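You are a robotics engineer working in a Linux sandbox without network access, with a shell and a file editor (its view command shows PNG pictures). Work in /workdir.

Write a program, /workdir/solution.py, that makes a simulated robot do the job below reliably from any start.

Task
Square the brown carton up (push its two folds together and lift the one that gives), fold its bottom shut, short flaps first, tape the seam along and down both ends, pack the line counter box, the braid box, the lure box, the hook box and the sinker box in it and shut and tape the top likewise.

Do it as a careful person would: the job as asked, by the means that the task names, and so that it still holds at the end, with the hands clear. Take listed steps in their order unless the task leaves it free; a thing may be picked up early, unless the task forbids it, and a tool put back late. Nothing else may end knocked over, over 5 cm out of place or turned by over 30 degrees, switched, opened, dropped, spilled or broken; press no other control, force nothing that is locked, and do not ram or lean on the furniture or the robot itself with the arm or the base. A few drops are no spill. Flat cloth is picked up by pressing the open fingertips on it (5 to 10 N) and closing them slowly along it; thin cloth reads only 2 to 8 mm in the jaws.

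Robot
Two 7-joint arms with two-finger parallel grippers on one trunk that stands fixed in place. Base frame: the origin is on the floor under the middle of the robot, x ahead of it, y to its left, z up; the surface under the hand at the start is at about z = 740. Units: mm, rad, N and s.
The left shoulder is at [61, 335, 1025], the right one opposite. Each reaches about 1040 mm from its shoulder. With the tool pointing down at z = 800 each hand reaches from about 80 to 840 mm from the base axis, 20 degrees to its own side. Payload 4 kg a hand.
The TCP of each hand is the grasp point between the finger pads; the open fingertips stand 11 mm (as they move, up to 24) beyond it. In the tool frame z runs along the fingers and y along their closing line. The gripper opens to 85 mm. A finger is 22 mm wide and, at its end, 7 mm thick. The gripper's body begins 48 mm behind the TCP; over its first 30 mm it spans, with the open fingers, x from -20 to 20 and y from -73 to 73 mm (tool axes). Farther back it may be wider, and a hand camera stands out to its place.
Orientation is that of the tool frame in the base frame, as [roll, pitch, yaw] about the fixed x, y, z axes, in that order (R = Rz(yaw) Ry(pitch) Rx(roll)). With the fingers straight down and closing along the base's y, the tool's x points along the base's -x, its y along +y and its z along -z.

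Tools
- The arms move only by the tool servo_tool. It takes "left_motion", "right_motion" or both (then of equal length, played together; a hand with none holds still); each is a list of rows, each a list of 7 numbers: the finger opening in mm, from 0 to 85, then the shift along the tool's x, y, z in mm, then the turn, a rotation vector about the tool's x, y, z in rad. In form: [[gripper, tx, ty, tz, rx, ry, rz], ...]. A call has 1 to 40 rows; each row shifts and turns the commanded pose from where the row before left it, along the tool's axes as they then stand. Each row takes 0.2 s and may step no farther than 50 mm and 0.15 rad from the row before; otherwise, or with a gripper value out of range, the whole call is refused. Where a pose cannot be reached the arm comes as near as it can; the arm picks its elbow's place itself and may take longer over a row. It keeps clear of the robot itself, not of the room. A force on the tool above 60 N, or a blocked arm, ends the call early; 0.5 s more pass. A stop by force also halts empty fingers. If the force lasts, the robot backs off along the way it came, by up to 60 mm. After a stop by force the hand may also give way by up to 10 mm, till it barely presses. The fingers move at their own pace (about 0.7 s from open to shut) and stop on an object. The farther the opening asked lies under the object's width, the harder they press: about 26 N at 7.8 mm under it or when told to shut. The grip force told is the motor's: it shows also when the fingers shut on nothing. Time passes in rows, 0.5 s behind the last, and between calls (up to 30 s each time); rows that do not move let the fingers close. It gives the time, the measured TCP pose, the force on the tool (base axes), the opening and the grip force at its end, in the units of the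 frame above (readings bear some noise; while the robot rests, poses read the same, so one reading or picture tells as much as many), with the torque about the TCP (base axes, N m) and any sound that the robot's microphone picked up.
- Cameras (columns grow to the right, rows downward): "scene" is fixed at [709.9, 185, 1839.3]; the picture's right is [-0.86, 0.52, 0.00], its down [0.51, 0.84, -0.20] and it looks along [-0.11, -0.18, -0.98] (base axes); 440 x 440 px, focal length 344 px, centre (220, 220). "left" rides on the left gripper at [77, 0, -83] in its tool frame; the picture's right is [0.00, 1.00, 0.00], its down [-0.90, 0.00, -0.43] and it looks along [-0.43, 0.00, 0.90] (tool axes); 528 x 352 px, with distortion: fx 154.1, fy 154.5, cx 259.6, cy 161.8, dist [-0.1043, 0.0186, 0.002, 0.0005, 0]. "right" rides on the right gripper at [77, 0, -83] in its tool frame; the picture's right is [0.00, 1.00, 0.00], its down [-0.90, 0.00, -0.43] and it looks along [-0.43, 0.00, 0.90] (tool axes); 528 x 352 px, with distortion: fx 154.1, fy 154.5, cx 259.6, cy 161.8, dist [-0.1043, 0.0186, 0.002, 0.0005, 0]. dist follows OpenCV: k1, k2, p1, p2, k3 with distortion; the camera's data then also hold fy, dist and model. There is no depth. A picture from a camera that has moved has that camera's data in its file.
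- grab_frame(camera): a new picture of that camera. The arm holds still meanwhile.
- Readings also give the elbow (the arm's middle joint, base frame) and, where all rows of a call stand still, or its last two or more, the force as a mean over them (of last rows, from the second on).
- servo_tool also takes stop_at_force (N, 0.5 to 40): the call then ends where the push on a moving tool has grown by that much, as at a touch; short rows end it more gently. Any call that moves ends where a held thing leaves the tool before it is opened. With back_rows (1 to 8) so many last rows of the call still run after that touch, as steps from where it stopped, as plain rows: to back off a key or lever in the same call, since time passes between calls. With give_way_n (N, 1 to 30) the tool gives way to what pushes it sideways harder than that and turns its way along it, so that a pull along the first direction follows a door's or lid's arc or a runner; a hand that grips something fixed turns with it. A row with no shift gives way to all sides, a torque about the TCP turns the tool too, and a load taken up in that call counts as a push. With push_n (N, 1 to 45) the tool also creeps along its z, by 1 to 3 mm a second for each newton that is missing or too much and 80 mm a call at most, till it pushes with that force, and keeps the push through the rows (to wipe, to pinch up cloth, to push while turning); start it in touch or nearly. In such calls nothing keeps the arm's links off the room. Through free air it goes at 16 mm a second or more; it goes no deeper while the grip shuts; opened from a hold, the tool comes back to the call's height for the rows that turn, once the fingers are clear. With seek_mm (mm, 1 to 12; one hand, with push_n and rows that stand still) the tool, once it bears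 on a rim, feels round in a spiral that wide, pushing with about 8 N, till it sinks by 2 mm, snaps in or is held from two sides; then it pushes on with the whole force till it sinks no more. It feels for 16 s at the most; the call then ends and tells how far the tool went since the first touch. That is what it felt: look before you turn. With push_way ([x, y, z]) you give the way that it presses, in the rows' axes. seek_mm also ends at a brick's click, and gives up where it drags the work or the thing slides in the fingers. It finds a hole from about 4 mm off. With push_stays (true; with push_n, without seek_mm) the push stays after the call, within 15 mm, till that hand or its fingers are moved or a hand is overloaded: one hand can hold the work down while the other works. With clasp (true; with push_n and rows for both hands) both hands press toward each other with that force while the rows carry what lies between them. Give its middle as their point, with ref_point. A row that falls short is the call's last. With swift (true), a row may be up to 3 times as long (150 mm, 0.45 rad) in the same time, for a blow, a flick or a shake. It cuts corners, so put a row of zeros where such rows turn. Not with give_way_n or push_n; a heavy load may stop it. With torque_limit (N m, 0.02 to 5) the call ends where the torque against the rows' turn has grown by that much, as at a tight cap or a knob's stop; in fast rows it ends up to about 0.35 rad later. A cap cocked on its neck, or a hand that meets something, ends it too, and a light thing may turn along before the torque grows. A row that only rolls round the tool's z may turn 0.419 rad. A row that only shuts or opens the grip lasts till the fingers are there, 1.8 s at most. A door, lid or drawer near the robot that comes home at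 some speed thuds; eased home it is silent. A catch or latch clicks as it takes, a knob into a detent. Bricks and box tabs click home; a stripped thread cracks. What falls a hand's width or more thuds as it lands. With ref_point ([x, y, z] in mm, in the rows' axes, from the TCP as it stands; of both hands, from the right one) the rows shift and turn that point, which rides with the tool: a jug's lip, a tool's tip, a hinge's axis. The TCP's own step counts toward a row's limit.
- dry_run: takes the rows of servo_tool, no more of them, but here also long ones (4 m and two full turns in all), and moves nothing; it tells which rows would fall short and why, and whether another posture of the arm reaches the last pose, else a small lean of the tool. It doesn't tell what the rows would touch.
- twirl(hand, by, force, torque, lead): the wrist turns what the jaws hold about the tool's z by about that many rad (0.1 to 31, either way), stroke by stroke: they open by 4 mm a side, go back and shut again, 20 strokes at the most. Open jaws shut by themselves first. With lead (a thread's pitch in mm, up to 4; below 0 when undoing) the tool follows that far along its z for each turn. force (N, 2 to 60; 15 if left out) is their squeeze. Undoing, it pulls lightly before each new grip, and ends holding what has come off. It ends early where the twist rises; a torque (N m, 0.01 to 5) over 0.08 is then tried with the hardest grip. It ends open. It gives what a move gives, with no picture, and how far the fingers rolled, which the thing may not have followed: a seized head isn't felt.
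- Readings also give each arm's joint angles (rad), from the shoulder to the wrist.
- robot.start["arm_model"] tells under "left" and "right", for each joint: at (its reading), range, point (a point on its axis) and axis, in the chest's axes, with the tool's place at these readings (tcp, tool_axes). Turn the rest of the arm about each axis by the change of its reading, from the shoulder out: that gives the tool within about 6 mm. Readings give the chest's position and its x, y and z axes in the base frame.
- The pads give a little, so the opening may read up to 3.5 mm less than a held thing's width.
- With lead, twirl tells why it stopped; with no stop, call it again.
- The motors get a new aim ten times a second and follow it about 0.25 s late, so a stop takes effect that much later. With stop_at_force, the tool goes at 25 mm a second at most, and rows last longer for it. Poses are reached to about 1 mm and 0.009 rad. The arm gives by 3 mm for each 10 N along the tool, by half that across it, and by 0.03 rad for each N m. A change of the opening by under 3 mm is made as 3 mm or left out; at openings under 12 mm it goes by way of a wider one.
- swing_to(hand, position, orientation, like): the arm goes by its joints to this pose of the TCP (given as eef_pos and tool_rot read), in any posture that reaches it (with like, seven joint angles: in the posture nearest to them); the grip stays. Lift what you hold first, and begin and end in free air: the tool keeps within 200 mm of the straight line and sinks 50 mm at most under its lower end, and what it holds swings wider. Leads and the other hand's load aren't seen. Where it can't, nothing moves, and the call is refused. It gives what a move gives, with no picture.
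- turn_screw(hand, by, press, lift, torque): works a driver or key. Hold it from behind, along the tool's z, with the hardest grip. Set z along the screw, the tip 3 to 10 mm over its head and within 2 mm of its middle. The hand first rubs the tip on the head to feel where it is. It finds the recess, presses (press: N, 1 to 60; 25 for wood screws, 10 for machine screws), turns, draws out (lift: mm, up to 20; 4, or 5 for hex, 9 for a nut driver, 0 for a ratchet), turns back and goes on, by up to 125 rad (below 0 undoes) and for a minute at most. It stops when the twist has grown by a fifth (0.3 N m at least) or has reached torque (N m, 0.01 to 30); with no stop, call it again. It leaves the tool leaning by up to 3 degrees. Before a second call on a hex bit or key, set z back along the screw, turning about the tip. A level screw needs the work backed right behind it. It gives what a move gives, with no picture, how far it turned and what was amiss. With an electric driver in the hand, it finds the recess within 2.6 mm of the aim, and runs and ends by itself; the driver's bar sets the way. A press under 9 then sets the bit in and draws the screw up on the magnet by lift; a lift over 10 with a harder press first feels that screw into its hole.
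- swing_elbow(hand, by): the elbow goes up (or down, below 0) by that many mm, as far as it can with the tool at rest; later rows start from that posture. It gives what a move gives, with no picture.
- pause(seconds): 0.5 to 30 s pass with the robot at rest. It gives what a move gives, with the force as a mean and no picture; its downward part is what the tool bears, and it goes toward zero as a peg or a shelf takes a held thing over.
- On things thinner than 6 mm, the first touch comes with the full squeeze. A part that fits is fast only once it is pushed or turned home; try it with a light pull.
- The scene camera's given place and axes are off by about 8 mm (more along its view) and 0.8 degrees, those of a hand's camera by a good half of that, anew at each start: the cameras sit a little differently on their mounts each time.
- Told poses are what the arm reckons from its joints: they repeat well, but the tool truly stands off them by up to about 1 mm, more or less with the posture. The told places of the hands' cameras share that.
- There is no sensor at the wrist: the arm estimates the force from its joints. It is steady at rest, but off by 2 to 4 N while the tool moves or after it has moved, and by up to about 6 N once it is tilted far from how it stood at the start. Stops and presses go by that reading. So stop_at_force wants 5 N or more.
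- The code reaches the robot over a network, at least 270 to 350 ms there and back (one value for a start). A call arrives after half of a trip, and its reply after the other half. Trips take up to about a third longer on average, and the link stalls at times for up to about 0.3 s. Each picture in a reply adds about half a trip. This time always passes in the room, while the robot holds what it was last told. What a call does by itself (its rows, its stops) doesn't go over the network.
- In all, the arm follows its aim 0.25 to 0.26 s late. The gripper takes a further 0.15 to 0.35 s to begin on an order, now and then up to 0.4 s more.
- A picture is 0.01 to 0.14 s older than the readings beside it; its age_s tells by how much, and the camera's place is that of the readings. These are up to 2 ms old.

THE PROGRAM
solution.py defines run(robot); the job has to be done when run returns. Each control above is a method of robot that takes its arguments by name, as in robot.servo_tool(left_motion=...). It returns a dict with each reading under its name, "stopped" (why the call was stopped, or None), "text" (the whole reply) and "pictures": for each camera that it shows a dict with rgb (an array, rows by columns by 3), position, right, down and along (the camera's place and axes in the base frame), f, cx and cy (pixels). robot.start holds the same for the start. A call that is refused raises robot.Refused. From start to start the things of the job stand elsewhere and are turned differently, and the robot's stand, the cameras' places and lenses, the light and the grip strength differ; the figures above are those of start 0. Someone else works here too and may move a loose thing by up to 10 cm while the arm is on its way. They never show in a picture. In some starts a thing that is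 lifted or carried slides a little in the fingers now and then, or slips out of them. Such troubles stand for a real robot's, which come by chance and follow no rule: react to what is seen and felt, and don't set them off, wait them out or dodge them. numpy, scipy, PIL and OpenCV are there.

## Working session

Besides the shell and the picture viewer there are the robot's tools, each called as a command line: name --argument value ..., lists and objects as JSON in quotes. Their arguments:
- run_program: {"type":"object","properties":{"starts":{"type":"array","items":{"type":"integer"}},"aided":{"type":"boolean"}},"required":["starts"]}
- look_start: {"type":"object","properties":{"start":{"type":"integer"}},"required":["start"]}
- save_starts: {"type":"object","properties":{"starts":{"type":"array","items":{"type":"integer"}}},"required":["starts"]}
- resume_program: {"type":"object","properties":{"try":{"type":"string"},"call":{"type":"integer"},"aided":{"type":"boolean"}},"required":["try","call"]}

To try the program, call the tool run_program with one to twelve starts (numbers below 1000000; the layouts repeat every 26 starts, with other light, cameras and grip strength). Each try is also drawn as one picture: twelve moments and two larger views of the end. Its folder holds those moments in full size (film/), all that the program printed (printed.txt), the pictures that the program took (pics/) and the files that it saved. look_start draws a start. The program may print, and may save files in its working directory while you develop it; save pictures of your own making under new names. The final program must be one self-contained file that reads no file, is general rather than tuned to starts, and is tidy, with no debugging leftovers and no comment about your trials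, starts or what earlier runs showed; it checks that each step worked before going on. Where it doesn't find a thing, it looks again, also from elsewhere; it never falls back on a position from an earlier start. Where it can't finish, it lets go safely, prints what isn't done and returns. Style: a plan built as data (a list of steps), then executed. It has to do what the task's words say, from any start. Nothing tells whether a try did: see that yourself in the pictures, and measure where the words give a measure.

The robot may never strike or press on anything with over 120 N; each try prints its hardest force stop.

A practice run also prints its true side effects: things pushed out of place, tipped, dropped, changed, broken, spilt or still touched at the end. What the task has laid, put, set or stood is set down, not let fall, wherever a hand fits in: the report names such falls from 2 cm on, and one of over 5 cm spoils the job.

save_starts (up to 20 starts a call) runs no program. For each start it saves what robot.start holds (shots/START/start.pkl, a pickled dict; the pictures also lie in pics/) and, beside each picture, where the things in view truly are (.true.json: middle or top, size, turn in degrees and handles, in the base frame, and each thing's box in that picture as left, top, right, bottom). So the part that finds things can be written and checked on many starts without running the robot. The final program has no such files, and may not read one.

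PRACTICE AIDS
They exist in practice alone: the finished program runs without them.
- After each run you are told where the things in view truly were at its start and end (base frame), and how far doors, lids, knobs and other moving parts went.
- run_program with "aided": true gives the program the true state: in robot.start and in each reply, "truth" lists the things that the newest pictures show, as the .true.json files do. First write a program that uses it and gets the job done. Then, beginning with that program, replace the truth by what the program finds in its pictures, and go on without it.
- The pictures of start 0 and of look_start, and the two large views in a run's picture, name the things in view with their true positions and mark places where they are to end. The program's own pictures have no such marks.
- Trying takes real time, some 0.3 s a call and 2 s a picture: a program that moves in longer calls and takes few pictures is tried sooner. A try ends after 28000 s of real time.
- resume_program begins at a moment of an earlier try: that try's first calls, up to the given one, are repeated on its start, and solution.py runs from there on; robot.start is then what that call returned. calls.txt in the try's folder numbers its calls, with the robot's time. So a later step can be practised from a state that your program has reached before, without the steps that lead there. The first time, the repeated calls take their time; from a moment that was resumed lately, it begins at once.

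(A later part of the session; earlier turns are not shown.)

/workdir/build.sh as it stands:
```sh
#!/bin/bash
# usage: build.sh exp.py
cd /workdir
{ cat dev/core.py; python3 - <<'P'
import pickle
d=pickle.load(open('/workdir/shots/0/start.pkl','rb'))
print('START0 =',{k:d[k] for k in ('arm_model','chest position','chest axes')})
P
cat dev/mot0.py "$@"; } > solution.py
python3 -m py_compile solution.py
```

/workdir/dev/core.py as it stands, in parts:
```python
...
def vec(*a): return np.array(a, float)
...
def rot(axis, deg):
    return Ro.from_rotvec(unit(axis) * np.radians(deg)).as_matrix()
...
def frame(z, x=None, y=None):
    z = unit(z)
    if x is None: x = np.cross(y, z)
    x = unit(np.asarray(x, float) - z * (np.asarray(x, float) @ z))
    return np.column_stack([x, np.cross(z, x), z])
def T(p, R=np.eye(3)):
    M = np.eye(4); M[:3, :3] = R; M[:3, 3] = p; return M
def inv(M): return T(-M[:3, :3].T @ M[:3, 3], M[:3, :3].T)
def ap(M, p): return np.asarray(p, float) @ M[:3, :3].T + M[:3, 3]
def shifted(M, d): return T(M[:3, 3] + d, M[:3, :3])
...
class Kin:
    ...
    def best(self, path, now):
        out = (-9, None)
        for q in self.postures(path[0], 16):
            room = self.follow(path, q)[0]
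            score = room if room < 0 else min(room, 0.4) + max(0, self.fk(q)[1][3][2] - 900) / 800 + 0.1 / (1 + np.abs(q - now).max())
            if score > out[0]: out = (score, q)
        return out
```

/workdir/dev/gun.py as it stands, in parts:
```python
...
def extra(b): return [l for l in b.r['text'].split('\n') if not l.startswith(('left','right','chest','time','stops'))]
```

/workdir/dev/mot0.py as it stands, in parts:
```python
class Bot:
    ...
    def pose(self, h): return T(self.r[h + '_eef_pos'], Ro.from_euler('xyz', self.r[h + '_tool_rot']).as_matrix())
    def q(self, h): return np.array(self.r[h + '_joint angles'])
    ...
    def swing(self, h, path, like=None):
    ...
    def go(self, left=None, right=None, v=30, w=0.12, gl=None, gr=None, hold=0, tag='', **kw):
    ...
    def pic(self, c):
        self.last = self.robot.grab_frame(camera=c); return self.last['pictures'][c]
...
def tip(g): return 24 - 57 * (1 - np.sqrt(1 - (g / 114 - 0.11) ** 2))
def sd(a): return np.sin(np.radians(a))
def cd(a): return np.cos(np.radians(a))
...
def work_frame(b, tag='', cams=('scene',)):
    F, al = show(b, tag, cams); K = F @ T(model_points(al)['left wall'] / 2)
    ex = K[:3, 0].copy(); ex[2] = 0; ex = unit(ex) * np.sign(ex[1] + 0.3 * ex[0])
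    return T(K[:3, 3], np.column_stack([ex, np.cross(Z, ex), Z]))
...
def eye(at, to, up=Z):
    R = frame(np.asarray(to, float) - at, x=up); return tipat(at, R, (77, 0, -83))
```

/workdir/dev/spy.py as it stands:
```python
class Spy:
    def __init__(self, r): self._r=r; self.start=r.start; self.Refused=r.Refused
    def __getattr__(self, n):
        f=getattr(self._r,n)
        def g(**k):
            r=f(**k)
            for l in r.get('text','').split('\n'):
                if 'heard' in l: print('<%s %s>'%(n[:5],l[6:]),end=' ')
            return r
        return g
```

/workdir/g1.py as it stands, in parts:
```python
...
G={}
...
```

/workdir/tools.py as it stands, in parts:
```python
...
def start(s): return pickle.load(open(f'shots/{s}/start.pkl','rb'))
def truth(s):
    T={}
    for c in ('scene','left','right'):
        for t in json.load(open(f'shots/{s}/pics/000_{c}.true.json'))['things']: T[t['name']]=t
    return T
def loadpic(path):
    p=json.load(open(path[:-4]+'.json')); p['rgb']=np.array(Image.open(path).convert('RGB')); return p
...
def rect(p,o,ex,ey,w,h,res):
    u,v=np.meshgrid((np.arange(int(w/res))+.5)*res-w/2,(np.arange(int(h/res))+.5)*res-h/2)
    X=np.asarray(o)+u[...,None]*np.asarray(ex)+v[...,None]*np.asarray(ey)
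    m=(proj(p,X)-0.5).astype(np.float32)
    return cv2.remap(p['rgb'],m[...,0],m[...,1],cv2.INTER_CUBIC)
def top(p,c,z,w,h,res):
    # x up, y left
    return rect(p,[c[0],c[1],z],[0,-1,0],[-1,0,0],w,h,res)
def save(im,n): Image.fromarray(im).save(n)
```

View /workdir/v/a.png

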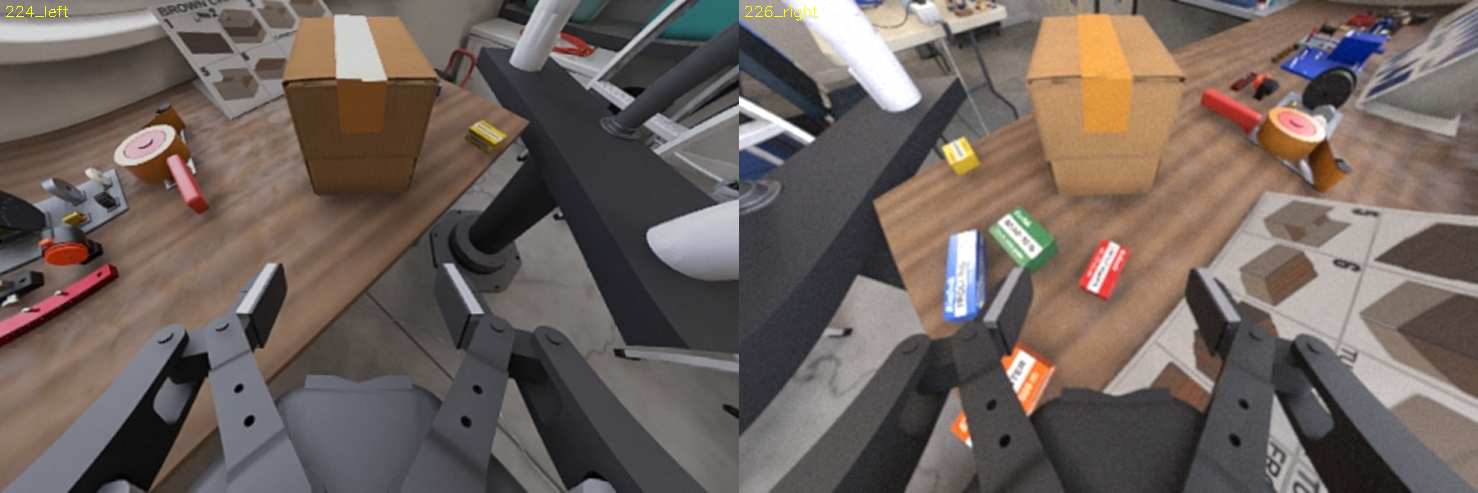

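```bash
cd /workdir && cat > dev/e20.py <<'E'
def run(robot):
    b=Bot(robot)
    b.go(gr=45,hold=1)
    b.swing('right',T((560,-20,1000),frame(-Z,x=X)))
    b.swing('left',eye(vec(590,290,1130),(590,-20,1150))); b.pic('left'); print(b.pose('right').round(3).tolist())
    b.go(right=T((560,-20,1000),frame(-Z,x=-Y))); b.pic('left'); print(b.pose('right').round(3).tolist())
    b.go(gr=62,hold=3); b.pic('left')
    b.go(right=T((560,-20,1000),frame(-Z,x=Y)),gr=0,hold=3); b.pic('left'); print(b.pose('right').round(3).tolist())
E
./build.sh dev/e20.py
```

```text
(no output)
```

run_program --starts '[4]' --aided true

```text
start 4: the program ran to its end; ended at 30 s after 10 calls; force stops 0; side effects: none; picture: runs/030_start4/film.png
truly, at the start (base frame, mm): line counter box middle [513.0, -251.0, 760.0], turned 64.0 degrees; brown carton inside top [619.0, 230.0, 818.0], turned -135.0 degrees; braid box middle [497.0, -80.0, 758.0], turned -42.0 degrees; lure box middle [428.0, -128.0, 754.0], turned 106.0 degrees; hook box middle [606.0, -115.0, 752.0], turned -115.0 degrees; sinker box middle [336.0, 93.0, 754.0], turned 129.0 degrees; brown carton left bottom flap middle [615.0, 283.0, 748.0], turned to 0.0 degrees (shut 90.0, open 0.0); brown carton front bottom flap middle [588.0, 261.0, 742.0], turned to 0.0 degrees (shut 90.0, open 0.0); brown carton back bottom flap middle [482.0, 155.0, 751.0], turned to 0.0 degrees (shut 90.0, open 0.0); brown carton left wall middle [675.0, 223.0, 748.0], turned to 2.0 degrees (shut 90.0, open 0.0); brown carton back wall middle [545.0, 92.0, 751.0], turned to 178.0 degrees (shut 90.0, open 0.0); brown carton left top flap middle [735.0, 163.0, 748.0], turned to 0.0 degrees (shut 90.0, open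 0.0); brown carton front top flap middle [713.0, 135.0, 742.0], turned to 0.0 degrees (shut 90.0, open 0.0); brown carton back top flap middle [607.0, 29.0, 751.0], turned to 0.0 degrees (shut 90.0, open 0.0)
truly, at the end (base frame, mm): line counter box middle [513.0, -251.0, 760.0], turned 64.0 degrees; brown carton inside top [619.0, 230.0, 818.0], turned -135.0 degrees; braid box middle [497.0, -80.0, 758.0], turned -42.0 degrees; lure box middle [428.0, -128.0, 754.0], turned 106.0 degrees; hook box middle [606.0, -115.0, 752.0], turned -115.0 degrees; sinker box middle [336.0, 93.0, 754.0], turned 129.0 degrees; brown carton back top flap middle [607.0, 29.0, 751.0], turned to 0.0 degrees (shut 90.0, open 0.0); brown carton back wall middle [545.0, 92.0, 751.0], turned to 178.0 degrees (shut 90.0, open 0.0); brown carton back bottom flap middle [482.0, 155.0, 751.0], turned to 0.0 degrees (shut 90.0, open 0.0); brown carton left bottom flap middle [615.0, 283.0, 748.0], turned to 0.0 degrees (shut 90.0, open 0.0); brown carton front bottom flap middle [588.0, 261.0, 742.0], turned to 0.0 degrees (shut 90.0, open 0.0); brown carton left wall middle [675.0, 223.0, 748.0], turned to 2.0 degrees (shut 90.0, open 0.0); brown carton front top flap middle [713.0, 135.0, 742.0], turned to 0.0 degrees (shut 90.0, open 0.0); brown carton left top flap middle [735.0, 163.0, 748.0], turned to 0.0 degrees (shut 90.0, open 0.0); carton leaflet middle [834.0, -226.0, 825.0], turned -135.0 degrees
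truly, parts that move: brown carton left bottom flap turns from 90 (shut) to 0 (open) degrees: 0 at the start, 0 to 0 on the way, 0 at the end; brown carton front bottom flap turns from 90 (shut) to 0 (open) degrees: 0 at the start, 0 to 0 on the way, 0 at the end; brown carton back bottom flap turns from 90 (shut) to 0 (open) degrees: 0 at the start, 0 to 0 on the way, 0 at the end; brown carton left wall turns from 90 (shut) to 0 (open) degrees: 2 at the start, 2 to 2 on the way, 2 at the end; brown carton back wall turns from 90 (shut) to 0 (open) degrees: 178 at the start, 178 to 178 on the way, 178 at the end; brown carton left top flap turns from 90 (shut) to 0 (open) degrees: 0 at the start, 0 to 0 on the way, 0 at the end; brown carton front top flap turns from 90 (shut) to 0 (open) degrees: 0 at the start, 0 to 0 on the way, 0 at the end; brown carton back top flap turns from 90 (shut) to 0 (open) degrees: 0 at the start, 0 to 0 on the way, 0 at the end
[[1.0, -0.001, -0.002, 560.4], [-0.001, -1.0, 0.004, -20.3], [-0.002, -0.004, -1.0, 999.8], [0.0, 0.0, 0.0, 1.0]]
[[-0.0, -1.0, -0.002, 559.8], [-1.0, 0.0, -0.002, -19.7], [0.002, 0.002, -1.0, 1000.2], [0.0, 0.0, 0.0, 1.0]]
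 t 29.2  ['rightrow 14 (row 14: joint 6, 7 at its end (1 is at the shoulder); short by 1.0 mm and 0.07 rad)'] r: p [ 559.  -21. 1000.] e [-0.6 -1.1 -0.4] F [-2.9 -0.6  0.8] g 0.0 
[[-1.0, -0.006, 0.002, 559.4], [-0.006, 1.0, -0.001, -21.1], [-0.002, -0.001, -1.0, 999.6], [0.0, 0.0, 0.0, 1.0]]
```

```bash
cd /workdir && python3 - <<'E'
from tools import *
import glob
fs=sorted(glob.glob('runs/030_start4/pics/*left.png')); print(fs)
ims=[]
for f in fs[-4:]:
    p=loadpic(f)
    im=rect(p,[560,-20,1130],[-1,0,0],[0,0,-1],280,340,0.6).copy()
    for k in range(-140,141,20):
        x=int((k+140)/0.6); cv2.line(im,(x,0),(x,im.shape[0]),(0,255,0) if k%100==0 else (0,140,140),1) if k%40==0 or k%100==0 else None
    for z in range(-20,300,20):
        y=int((1300-1000-z)/0.6); 
        if z%40==0: cv2.line(im,(0,y),(im.shape[1],y),(0,140,140),1); cv2.putText(im,str(z),(2,y),0,0.45,(255,255,0),1)
    ims.append(im)
save(np.hstack(ims),'v/a.png')
E
```

```text
['runs/030_start4/pics/000_left.png', 'runs/030_start4/pics/006_left.png', 'runs/030_start4/pics/008_left.png', 'runs/030_start4/pics/011_left.png', 'runs/030_start4/pics/013_left.png']
```

View /workdir/v/a.png

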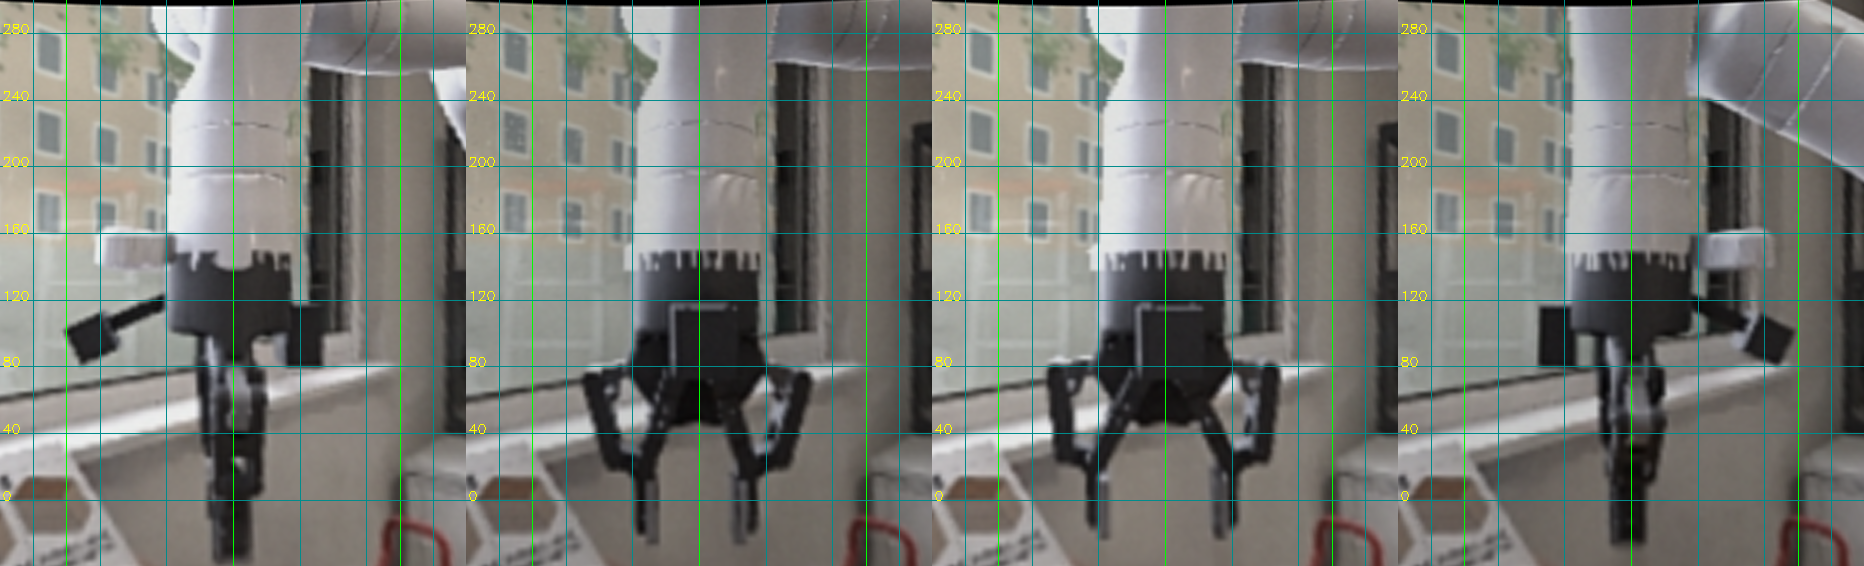

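```bash
cd /workdir
python3 - <<'E'
from tools import *
t=truth(0)
for k,v in t.items(): print(k,{a:b for a,b in v.items() if a not in('name','box')})
import numpy as np
print(sorted(set(round(truth(s)['line counter box']['centre'][2]) for s in range(26) if 'line counter box' in truth(s))))
print([ (s,[round(x) for x in start(s)['chest position']]) for s in range(0,26,5)])
E
```

```text
line counter box {'centre': [600.0, -205.0, 760.0], 'size': [85.0, 52.0, 40.0], 'yaw': 102.0, 'tilt': 0, 'foot_top_z': [740.0, 780.0]}
brown carton inside {'top': [731.0, 266.0, 818.0], 'size': [208.0, 138.0], 'yaw': -151.0}
braid box {'centre': [676.0, -33.0, 758.0], 'size': [75.0, 52.0, 36.0], 'yaw': -44.0, 'tilt': 0, 'foot_top_z': [740.0, 776.0]}
lure box {'centre': [444.0, -69.0, 754.0], 'size': [110.0, 38.0, 28.0], 'yaw': -107.0, 'tilt': 0, 'foot_top_z': [740.0, 768.0]}
hook box {'centre': [491.0, 42.0, 752.0], 'size': [66.0, 38.0, 24.0], 'yaw': -137.0, 'tilt': 0, 'foot_top_z': [740.0, 764.0]}
sinker box {'centre': [410.0, 55.0, 754.0], 'size': [60.0, 44.0, 28.0], 'yaw': -139.0, 'tilt': 0, 'foot_top_z': [740.0, 768.0]}
brown carton back bottom flap {'centre': [579.0, 231.0, 751.0], 'handles': [[533.0, 239.0, 751.0]], 'moves': 'turns', 'axis': [-0.87, -0.49, 0.0], 'pivot': [598.0, 197.0, 751.0], 'now': 0.0, 'shut_open': [90.0, 0.0]}
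brown carton front bottom flap {'centre': [710.0, 304.0, 742.0], 'handles': [[726.0, 348.0, 742.0]], 'moves': 'turns', 'axis': [0.87, 0.49, 0.0], 'pivot': [728.0, 271.0, 742.0], 'now': 0.0, 'shut_open': [90.0, 0.0]}
brown carton left bottom flap {'centre': [742.0, 318.0, 748.0], 'handles': [[707.0, 332.0, 749.0]], 'moves': 'turns', 'axis': [-0.87, -0.49, 0.03], 'pivot': [761.0, 285.0, 748.0], 'now': 0.0, 'shut_open': [90.0, 0.0]}
brown carton back wall {'centre': [623.0, 153.0, 751.0], 'moves': 'turns', 'axis': [-0.49, 0.87, 0.0], 'pivot': [527.0, 99.0, 749.0], 'now': 178.0, 'shut_open': [90.0, 0.0]}
brown carton back top flap {'centre': [666.0, 76.0, 751.0], 'handles': [[681.0, 50.0, 751.0]], 'moves': 'turns', 'axis': [0.87, 0.49, 0.0], 'pivot': [648.0, 109.0, 751.0], 'now': 0.0, 'shut_open': [90.0, 0.0]}
brown carton left wall {'centre': [784.0, 244.0, 748.0], 'moves': 'turns', 'axis': [-0.49, 0.87, 0.0], 'pivot': [718.0, 207.0, 749.0], 'now': 2.0, 'shut_open': [90.0, 0.0]}
[760]
[(0, [0, 0, 1025]), (5, [0, 0, 1025]), (10, [0, 0, 1025]), (15, [0, 0, 1025]), (20, [0, 0, 1025]), (25, [0, 0, 1025])]
```

```bash
cd /workdir && python3 - <<'E'
from tools import *
import numpy as np, pickle
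L={}
for s in range(26):
    t=truth(s); i=t['brown carton inside']; a=np.radians(i['yaw']+180); ex=np.array([np.cos(a),np.sin(a),0]); ey=np.cross([0,0,1],ex)
    o=np.array(i['top'])-260*ex-44*ey
    L[s]=dict(o=o[:2],yaw=i['yaw']+180,boxes={k:(v['centre'][:2],v['yaw'],v['size']) for k,v in t.items() if k.endswith('box')},other={k:v for k,v in t.items() if not k.endswith('box') and 'carton' not in k})
    if L[s]['other'] and s<26: print(s,{k:(v['centre'],v['yaw']) for k,v in L[s]['other'].items()})
pickle.dump(L,open('layouts.pkl','wb'))
E
cat g1.py | head -50
```

```text
from tools import *
import solution as S
k=S.Kin(S.START0,'left')
G={}
for s in range(26):
    p=start(s)['pictures']['scene']; Tt=truth(s)
    im=top(p,(1000,150),788,600,600,1.5).astype(float)
    r,g,b=im.transpose(2,0,1)
    m=((r>1.9*g)&(r>70)&(g<1.25*b+5)).astype(np.uint8)
    m=cv2.morphologyEx(m,cv2.MORPH_OPEN,np.ones((5,5)))
    n,l,st,c=cv2.connectedComponentsWithStats(m)
    best=None
    for i in range(1,n):
        yy,xx=np.nonzero(l==i); P=np.c_[1300-(yy+.5)*1.5,450-(xx+.5)*1.5]
        (cx,cy),(w,h),a=cv2.minAreaRect(P.astype(np.float32))
        if w<h: w,h,a=h,w,a+90
        if 105<w<145 and 18<h<45 and cy<330 and (best is None or r[l==i].mean()>best[0]): best=(r[l==i].mean(),cx,cy,(a+90)%180-90,w,h)
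    if best is None: print(s,None); continue
    _,cx,cy,a,w,h=best
    u=np.array([np.cos(np.radians(a)),np.sin(np.radians(a)),0]); out=[]
    for du in (-50,0,45):
        c=np.array([cx,cy,769])+du*u; ok=[]
        for phi in range(0,91,5):
            z=u*np.sin(np.radians(phi))-S.Z*np.cos(np.radians(phi))
            if np.linalg.norm(c-309.5*z-[60,332,1025])<725: ok.append(phi)
        out.append((min(ok),max(ok)) if ok else None)
    ins=Tt['brown carton inside']; yaw=ins['yaw']+180; ex=np.array([np.cos(np.radians(yaw)),np.sin(np.radians(yaw))]); ey=np.array([-ex[1],ex[0]])
    cc=np.array(ins['top'][:2])-75*ex-44*ey
    print(s,np.round([cx,cy,a,w,h]),'dist',round(np.hypot(cx-60,cy-332)),out,'carton',cc.round(),yaw)
```

```bash
cd /workdir && sed -i 's/^    print(s,np.round/    G[s]=(cx,cy,a)\n    if 0: print(s,np.round/' g1.py && cat >> g1.py <<'E'
import pickle
L=pickle.load(open('layouts.pkl','rb'))
for s in G: L[s]['gun']=G[s]
pickle.dump(L,open('layouts.pkl','wb'))
E
python3 g1.py && cat > plotl.py <<'E'
import pickle,numpy as np,cv2
L=pickle.load(open('layouts.pkl','rb'))
sc=0.3
def px(p): p=np.asarray(p,float); return np.stack([(480-p[...,1])*sc,(1260-p[...,0])*sc],-1).round().astype(np.int32)
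def R(c,yaw,w,h):
    a=np.radians(yaw); e=np.array([np.cos(a),np.sin(a)]); n=np.array([-e[1],e[0]])
    return np.array([np.asarray(c)+i*w/2*e+j*h/2*n for i,j in((1,1),(1,-1),(-1,-1),(-1,1))])
col={'line':(0,140,255),'brai':(0,170,0),'lure':(255,0,0),'hook':(0,0,255),'sink':(0,220,220)}
def tile(s,extra=None):
    l=L[s]; im=np.full((int(1020*sc),int(860*sc),3),255,np.uint8)
    cv2.polylines(im,[px([[870,600],[270,0],[605,-335],[905,0],[1260,355]])],False,(120,120,120),1)
    for x in (600,900): cv2.line(im,tuple(px([x,480])),tuple(px([x,-380])),(230,230,230))
    for y in (0,300): cv2.line(im,tuple(px([1260,y])),tuple(px([240,y])),(230,230,230))
    a=np.radians(l['yaw']); e=np.array([np.cos(a),np.sin(a)])
    cv2.polylines(im,[px(R(l['o']+185*e,l['yaw'],370,254))],True,(60,100,160),1)
    for k,(c,y,sz) in l['boxes'].items(): cv2.fillPoly(im,[px(R(c,y,*sz[:2]))],col[k[:4]])
    if 'gun' in l:
        x,y,a=l['gun']; u=np.array([np.cos(np.radians(a)),np.sin(np.radians(a))]); n=np.array([-u[1],u[0]]); c=np.array([x,y])
        cv2.fillPoly(im,[px(R(c,a,126,22))],(0,0,160)); cv2.circle(im,tuple(px(c+125*u+30*n)),int(54*sc),(0,120,200),-1); cv2.circle(im,tuple(px(c+230*u-30*n)),4,(0,0,0),-1)
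    if extra: extra(s,im)
    cv2.putText(im,str(s),(4,16),0,0.6,(0,0,0),2); return cv2.copyMakeBorder(im,1,1,1,1,0)
def sheet(extra=None):
    t=[tile(s,extra) for s in range(26)]; t+=[t[0]*0]*2
    cv2.imwrite('v/a.png',np.vstack([np.hstack(t[i:i+7]) for i in range(0,28,7)]))
if __name__=='__main__': sheet()
E
python3 plotl.py
```

```text
8 None
22 None
```

View /workdir/v/a.png

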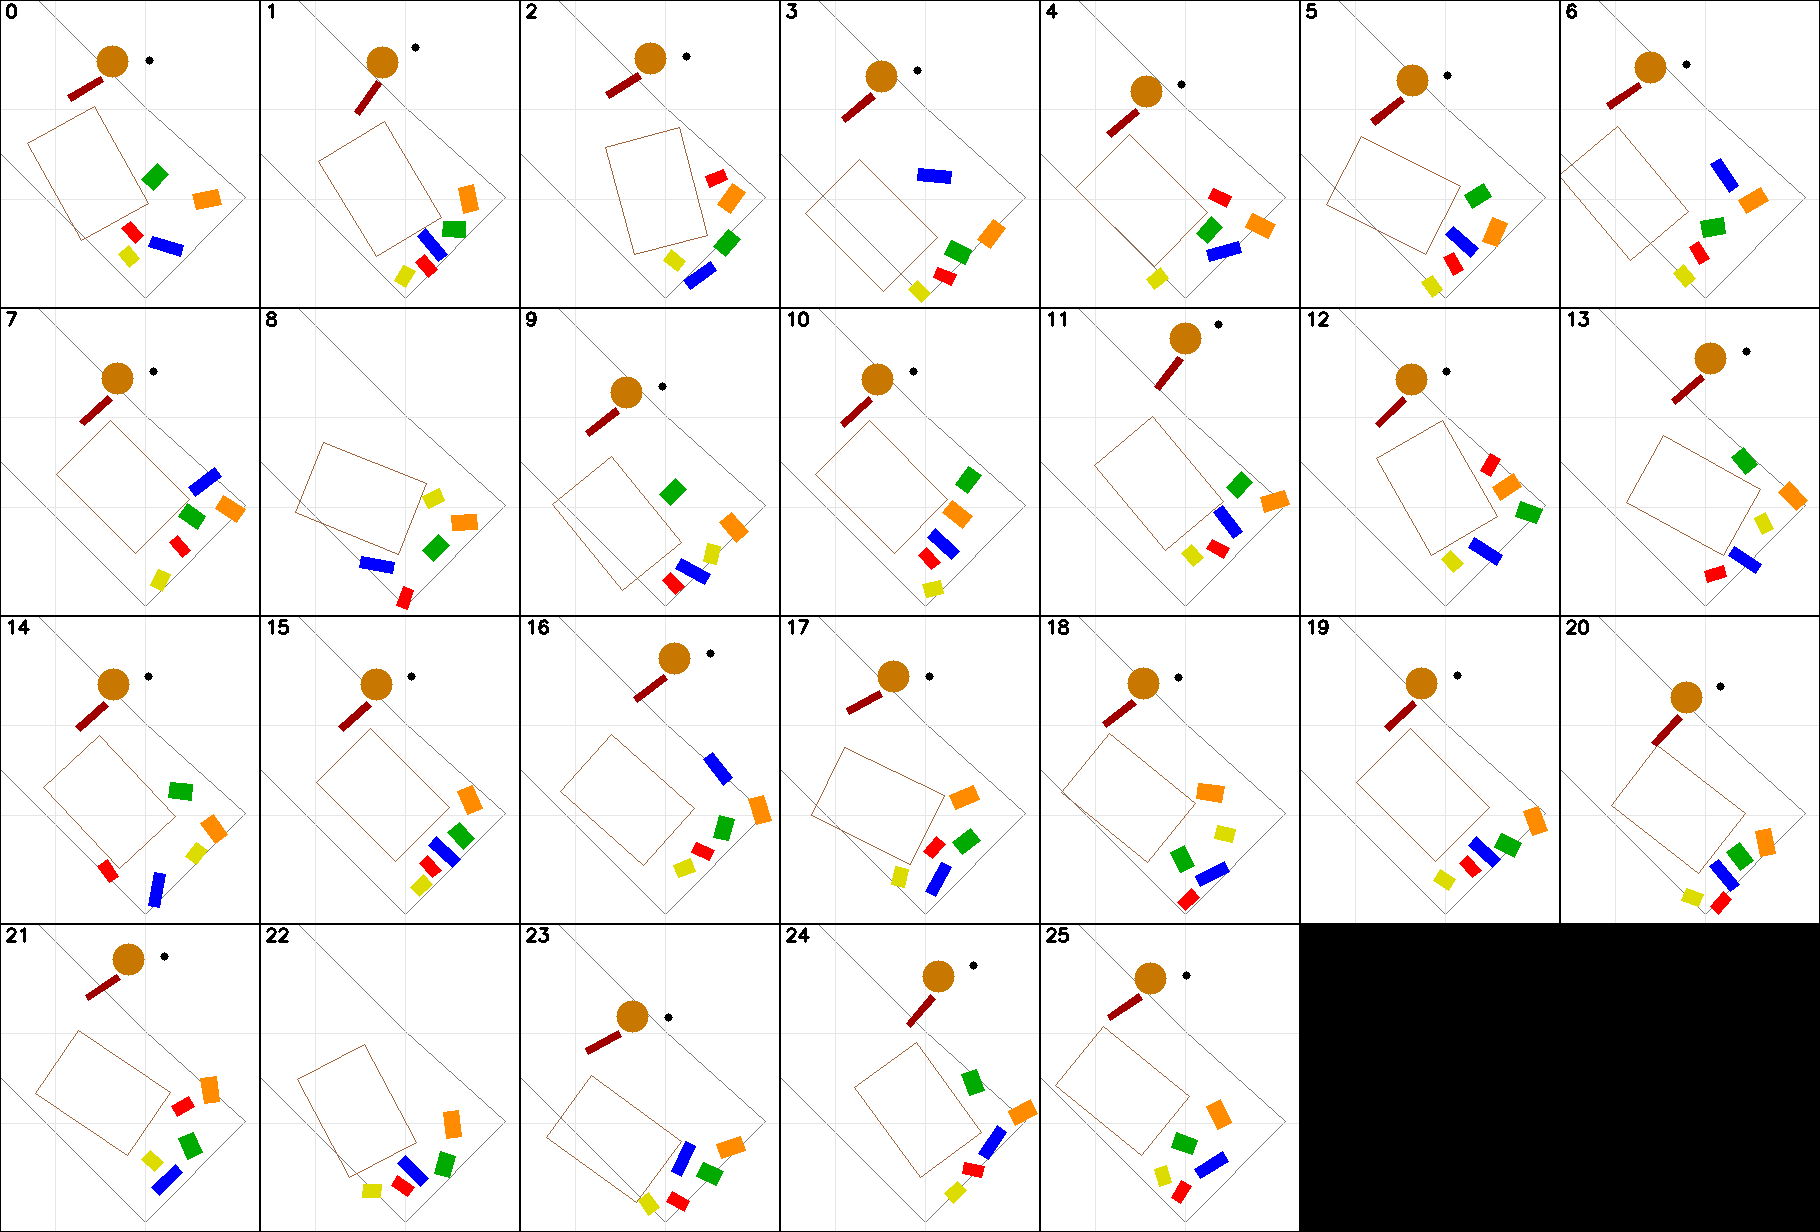

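```bash
cd /workdir && python3 - <<'E'
from tools import *
ims=[]
for s in range(26):
    p=start(s)['pictures']['scene']
    im=top(p,(750,50),740,860,1020,1/0.3).copy()
    sc=0.3
    def px(p): p=np.asarray(p,float); return np.stack([(480-p[...,1])*sc,(1260-p[...,0])*sc],-1).round().astype(np.int32)
    cv2.polylines(im,[px([[870,600],[270,0],[605,-335],[905,0],[1260,355]])],False,(0,255,0),1)
    cv2.putText(im,str(s),(4,16),0,0.6,(255,255,0),2); ims.append(im)
ims+=[ims[0]*0]*2
save(np.vstack([np.hstack(ims[i:i+7]) for i in range(0,28,7)]),'v/a.png')
E
```

```text
(no output)
```

View /workdir/v/a.png

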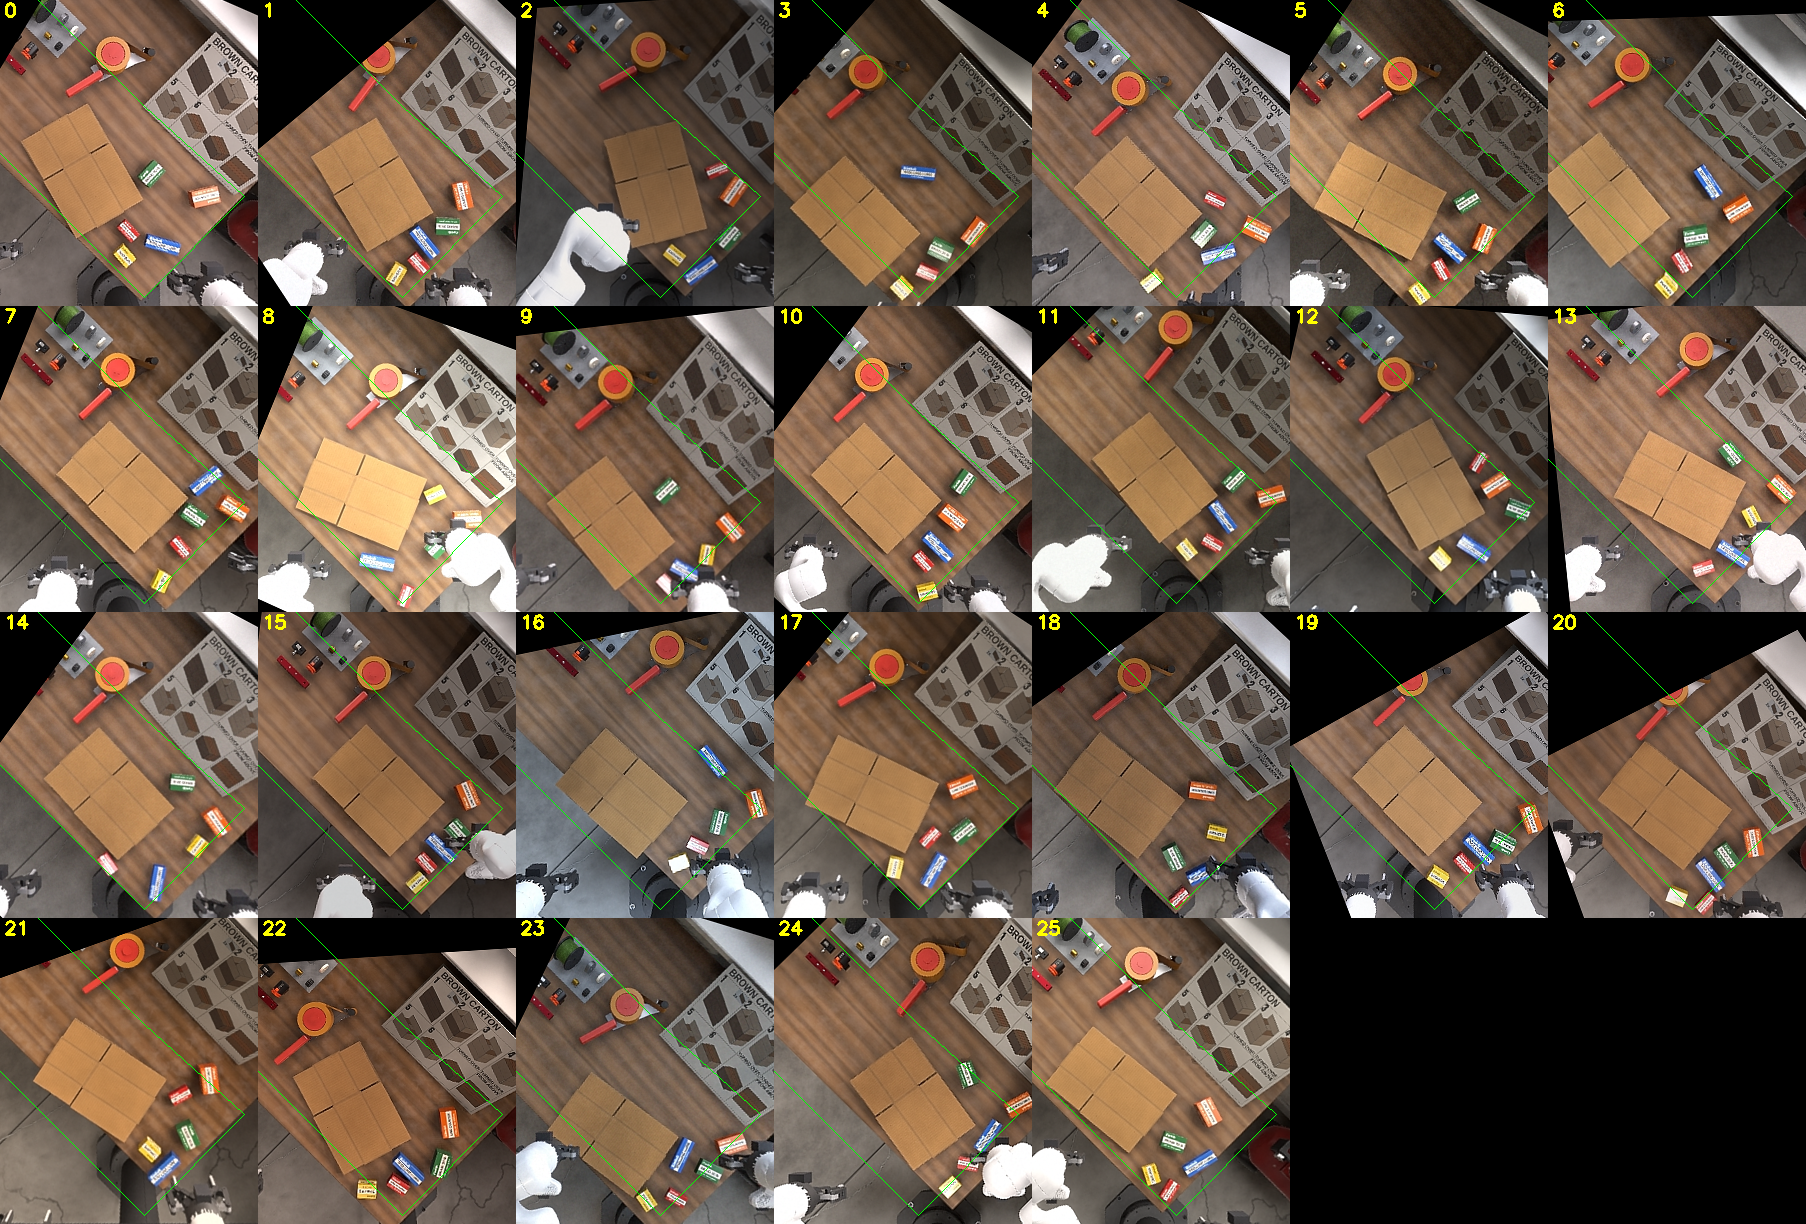

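```bash
cd /workdir && cat > dev/pack.py <<'E'
BOXES={'line counter box':(85,52,40),'braid box':(75,52,36),'lure box':(110,38,28),'hook box':(66,38,24),'sinker box':(60,44,28)}
SLOTS={'line counter box':(-48,20,0,42),'braid box':(48,20,0,40),'lure box':(-36,-12,0,31),'hook box':(58,-12,0,30),'sinker box':(-5,-12,28,31)}
SHOULDER={'left':vec(60,332,1025),'right':vec(60,-332,1025)}
def hand_points(g):
    P=[]
    for sy in (1,-1):
        for sx in (1,-1):
            lo,hi=min(g/2+33,73),63+g/9
            P+=[(11*sx,sy*y,z) for y,z in ((g/2,tip(g)),(g/2+7,tip(g)),(g/2+8,5),(g/2+9,-12))]
            P+=[(18*sx,sy*y,z) for y,z in ((g/2+12,-18),(lo,-21),((lo+hi)/2,-50),(hi,-78))]
        P+=[(x,sy*y,z) for x,y,z in ((88,13,-82),(99,13,-100),(72,13,-92),(-56,22,-80),(-56,22,-116),(84,47,-140),(84,47,-162),(20,15,-48),(-20,15,-48))]
    P+=[(r*cd(a),r*sd(a),-s) for s,r in ((100,38),(125,38),(150,38),(175,38),(200,38),(230,38),(270,45),(310,45)) for a in range(0,360,45)]
    return np.array(P,float)
def block_distance(P,B,size):
    d=np.abs(ap(inv(B),P)-vec(0,0,size[2]/2))-np.array(size)/2
    return (np.linalg.norm(np.maximum(d,0),axis=1)+np.minimum(d.max(1),0)).min()
def reach_room(h,M):
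    d=np.linalg.norm(M[:3,3]-309.5*M[:3,2]-SHOULDER[h]); return min(730-d,d-255)
def pack_options(name,B,W,others):
    size=BOXES[name]; x,tilt,base,up=SLOTS[name]; P=hand_points(size[1]+7); wide=hand_points(size[1]+16); out=[]
    for lean in (0,10,-10,20,-20,30,-30):
        for c in (1,-1):
            for dx in (0,-12*np.sign(x)):
                H=T((dx,0,up),frame((sd(lean),0,-cd(lean)),x=c*X))
                S=T((x,0,-44+base+size[1]/2*abs(sd(tilt))+3),rot(X,-tilt))
                Q=ap(S@H,P); Q=Q[Q[:,2]<130]
                S[1,3]-=(Q[:,1].max()+Q[:,1].min())/2
                inner=108-np.abs(Q[:,0]).max()
                for flip in (0,180):
                    M=B@T((0,0,0),rot(Z,flip))@H; Q2=ap(M,wide)
                    free=min([block_distance(Q2,*o) for o in others]+[Q2[:,2].min()-738])
                    for h in SHOULDER:
                        room=min(reach_room(h,m) for m in (M,shifted(M,100*Z),W@S@H,shifted(W@S@H,200*Z)))
                        out.append((min(inner,10)+min(free,8)*2+min(room,40)/3-abs(lean)/10-abs(dx)/6-100*(min(inner,free,room)<0),h,M,W@S@H,(lean,c,dx,flip,round(inner),round(free),round(room),round(S[1,3]),round(np.ptp(Q[:,1])))))
    return sorted(out,key=lambda o:-o[0])
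E
cat > dev/e21.py <<'E'
def run(robot):
    b=Bot(Spy(robot))
    PARK={'left':T((450,450,1080),frame(-Z,x=X)),'right':T((420,-380,1080),frame(-Z,x=X))}
    for h in PARK: b.swing(h,PARK[h])
    done=[]
    for name in BOXES:
        W=work_frame(b,''); t=b.truth()
        pose=lambda k:T(np.array(t[k]['centre'])-BOXES[k][2]/2*Z,rot(Z,t[k]['yaw']))
        others=[(pose(k),BOXES[k]) for k in BOXES if k in t and k!=name and k not in done]+[(shifted(W,-52*Z),(228,158,180))]
        for sc,h,M,S,info in pack_options(name,pose(name),W,others)[:6]:
            path=[shifted(M,230*Z),M,shifted(M,230*Z),shifted(S,200*Z),S]
            if b.kin[h].best(path,b.q(h))[0]>0: break
        print(name,h,info); w=BOXES[name][1]; G='g'+h[0]
        b.swing(h,path)
        b.go(**{h:shifted(M,60*Z),G:w+16}); b.go(**{h:M},v=15,hold=1); b.go(**{G:w-4},hold=5,tag='grip')
        b.go(**{h:[path[2],path[3]]}); b.go(**{h:shifted(S,15*Z)},v=15); b.go(**{h:S},v=5,hold=2,tag='in'); b.pic(h)
        b.go(**{G:w+7},hold=4); b.go(**{h:shifted(S,200*Z)},v=20); b.swing(h,PARK[h]); done.append(name)
        t=b.truth(); W=work_frame(b,'')
        for k in done:
            if k in t: print('   ',k,ap(inv(W),t[k]['centre']).round(0),t[k]['yaw'],t[k].get('tilt'),end='')
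        print()
    b.swing('left',W@eye(vec(0,20,380),(0,0,0),-Y)); b.pic('left')
E
./build.sh dev/spy.py dev/pack.py dev/e21.py
```

```text
(no output)
```

resume_program --try "029_start4" --call 189 --aided true

```text
start 4: the program ran to its end; ended at 911 s after 79 calls; force stops 0; side effects: none; picture: runs/031_start4/film.png
truly, at the start (base frame, mm): line counter box middle [513.0, -251.0, 760.0], turned 64.0 degrees; brown carton inside top [619.0, 230.0, 818.0], turned -135.0 degrees; braid box middle [497.0, -80.0, 758.0], turned -42.0 degrees; lure box middle [428.0, -128.0, 754.0], turned 106.0 degrees; hook box middle [606.0, -115.0, 752.0], turned -115.0 degrees; sinker box middle [336.0, 93.0, 754.0], turned 129.0 degrees; brown carton left bottom flap middle [615.0, 283.0, 748.0], turned to 0.0 degrees (shut 90.0, open 0.0); brown carton front bottom flap middle [588.0, 261.0, 742.0], turned to 0.0 degrees (shut 90.0, open 0.0); brown carton back bottom flap middle [482.0, 155.0, 751.0], turned to 0.0 degrees (shut 90.0, open 0.0); brown carton left wall middle [675.0, 223.0, 748.0], turned to 2.0 degrees (shut 90.0, open 0.0); brown carton back wall middle [545.0, 92.0, 751.0], turned to 178.0 degrees (shut 90.0, open 0.0); brown carton left top flap middle [735.0, 163.0, 748.0], turned to 0.0 degrees (shut 90.0, open 0.0); brown carton front top flap middle [713.0, 135.0, 742.0], turned to 0.0 degrees (shut 90.0, open 0.0); brown carton back top flap middle [607.0, 29.0, 751.0], turned to 0.0 degrees (shut 90.0, open 0.0)
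truly, at the end (base frame, mm): brown carton middle [671.0, 136.0, 792.0], turned -86.0 degrees; line counter box middle [635.0, 78.0, 767.0], turned 94.0 degrees; brown carton inside top [594.0, 130.0, 748.0], turned -86.0 degrees; braid box middle [620.0, 175.0, 765.0], turned 99.0 degrees; lure box middle [577.0, 89.0, 761.0], turned 94.0 degrees; hook box middle [571.0, 184.0, 759.0], turned -84.0 degrees; sinker box middle [574.0, 121.0, 787.0], turned 97.0 degrees; brown carton back top flap middle [519.0, 118.0, 881.0], turned to 1.3 degrees (shut 90.0, open 0.0); brown carton right top flap middle [603.0, 15.0, 877.0], turned to -0.0 degrees (shut 90.0, open 0.0); brown carton left top flap middle [586.0, 238.0, 877.0], turned to -0.0 degrees (shut 90.0, open 0.0); brown carton front top flap middle [670.0, 136.0, 881.0], turned to 0.5 degrees (shut 90.0, open 0.0); brown carton back wall middle [518.0, 118.0, 792.0], turned to 92.5 degrees (shut 90.0, open 0.0); brown carton right wall middle [603.0, 15.0, 792.0], turned to 87.5 degrees (shut 90.0, open 0.0); brown carton left wall middle [586.0, 238.0, 792.0], turned to 87.5 degrees (shut 90.0, open 0.0); brown carton back bottom flap middle [556.0, 121.0, 742.0], turned to 90.1 degrees (shut 90.0, open 0.0); brown carton right bottom flap middle [599.0, 53.0, 746.0], turned to 89.8 degrees (shut 90.0, open 0.0)
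truly, parts that move: brown carton left bottom flap turns from 90 (shut) to 0 (open) degrees: 0 at the start, 0 to 90 on the way, 89.8 at the end; brown carton front bottom flap turns from 90 (shut) to 0 (open) degrees: 0 at the start, 0 to 90.3 on the way, 90.1 at the end; brown carton back bottom flap turns from 90 (shut) to 0 (open) degrees: 0 at the start, 0 to 90.3 on the way, 90.1 at the end; brown carton left wall turns from 90 (shut) to 0 (open) degrees: 2 at the start, 2 to 87.5 on the way, 87.5 at the end; brown carton back wall turns from 90 (shut) to 0 (open) degrees: 178 at the start, 92.5 to 178 on the way, 92.5 at the end; brown carton left top flap turns from 90 (shut) to 0 (open) degrees: 0 at the start, 0 to 0 on the way, -0 at the end; brown carton front top flap turns from 90 (shut) to 0 (open) degrees: 0 at the start, 0 to 0.5 on the way, 0.5 at the end; brown carton back top flap turns from 90 (shut) to 0 (open) degrees: 0 at the start, 0 to 1.5 on the way, 1.3 at the end
 c [592. 125. 792.] ex [-0.08  1.    0.  ] ey [ 0.  0. -1.] al 87.5 bt=1 lb=90 
line counter box right (-10, 1, 0, 0, 19, 26, 40, -35, 146)
grip t 718.1   r: p [ 513. -251.  782.] e [-0.2  0.   0.1] F [ 1.  -1.3 -0.5] g 51.2 
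in t 728.2   r: p [616.  78. 802.] e [ 0.1 -0.8  2.4] F [-2.6 -2.5  2.2] g 51.2 
 c [592. 125. 792.] ex [-0.08  1.    0.  ] ey [ 0.  0. -1.] al 87.5 bt=1 lb=90 
    line counter box [-50. -32. -25.] 96.0 0
 c [592. 125. 792.] ex [-0.08  1.    0.  ] ey [ 0.  0. -1.] al 87.5 bt=1 lb=90 
braid box left (10, -1, 0, 0, 19, 12, 160, -34, 146)
grip t 757.4   l: p [497. -80. 780.] e [ 0.  -0.2  0.3] F [ 0.4 -1.   2.4] g 51.2 
in t 769.5   l: p [609. 174. 798.] e [-0.  -0.1 -0. ] F [1.1 0.4 1.9] g 51.2 
 c [592. 125. 792.] ex [-0.08  1.    0.  ] ey [ 0.  0. -1.] al 87.5 bt=1 lb=90 
    line counter box [-50. -32. -25.] 96.0 0    braid box [ 46. -30. -27.] 99.0 0
 c [592. 125. 792.] ex [-0.08  1.    0.  ] ey [ 0.  0. -1.] al 87.5 bt=1 lb=90 
lure box left (0, 1, 0, 0, 16, 13, 47, 23, 133)
grip t 806.8   l: p [ 428. -128.  772.] e [0.3 0.3 0.9] F [-0.1 -0.2  1.9] g 37.2 
in t 816.3   l: p [580.  87. 807.] e [ 1.1 -0.6 21.7] F [-13.4   5.9  36.2] g 37.2 
 c [592. 125. 792.] ex [-0.08  1.    0.  ] ey [-0.  0. -1.] al 87.5 bt=1 lb=90 
    line counter box [-52. -37. -25.] 94.0 0    braid box [ 45. -29. -27.] 99.0 0    lure box [-36.  20. -31.] 95.0 4
 c [592. 125. 792.] ex [-0.08  1.    0.  ] ey [-0.  0. -1.] al 87.5 bt=1 lb=90 
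hook box right (30, 1, 0, 180, 14, 9, 9, 20, 137)
grip t 844.1   r: p [ 606. -115.  770.] e [ 0.2 -0.4  0.5] F [ 0.6 -1.8  1.1] g 37.5 
in t 854.5   r: p [577. 183. 810.] e [ 3.1  1.3 25.7] F [ -9.4 -11.5  30.4] g 38.9 
 c [594. 127. 792.] ex [-0.08  1.    0.  ] ey [-0.  0. -1.] al 87.5 bt=1 lb=90 
    line counter box [-52. -37. -25.] 94.0 0    braid box [ 46. -29. -27.] 99.0 0    lure box [-36.  21. -31.] 94.0 4    hook box [ 59.  19. -33.] -84.0 0
 c [594. 127. 792.] ex [-0.08  1.    0.  ] ey [-0.  0. -1.] al 87.5 bt=1 lb=90 
sinker box left (0, 1, 0, 0, 14, 14, 46, 22, 136)
grip t 883.7   l: p [336.  93. 772.] e [ 0.2 -0.4  1.1] F [ 0.8 -0.6  3.6] g 43.7 
in t 893.2   l: p [580. 121. 815.] e [0.5 0.1 0.6] F [-0.1 -0.1  1.7] g 43.7 
 c [594. 127. 792.] ex [-0.08  1.    0.  ] ey [-0.  0. -1.] al 87.5 bt=1 lb=90 
    line counter box [-52. -37. -25.] 94.0 0    braid box [ 46. -29. -27.] 99.0 0    lure box [-36.  20. -31.] 94.0 4    hook box [ 59.  19. -33.] -84.0 0    sinker box [-4. 21. -5.] 97.0 4
```

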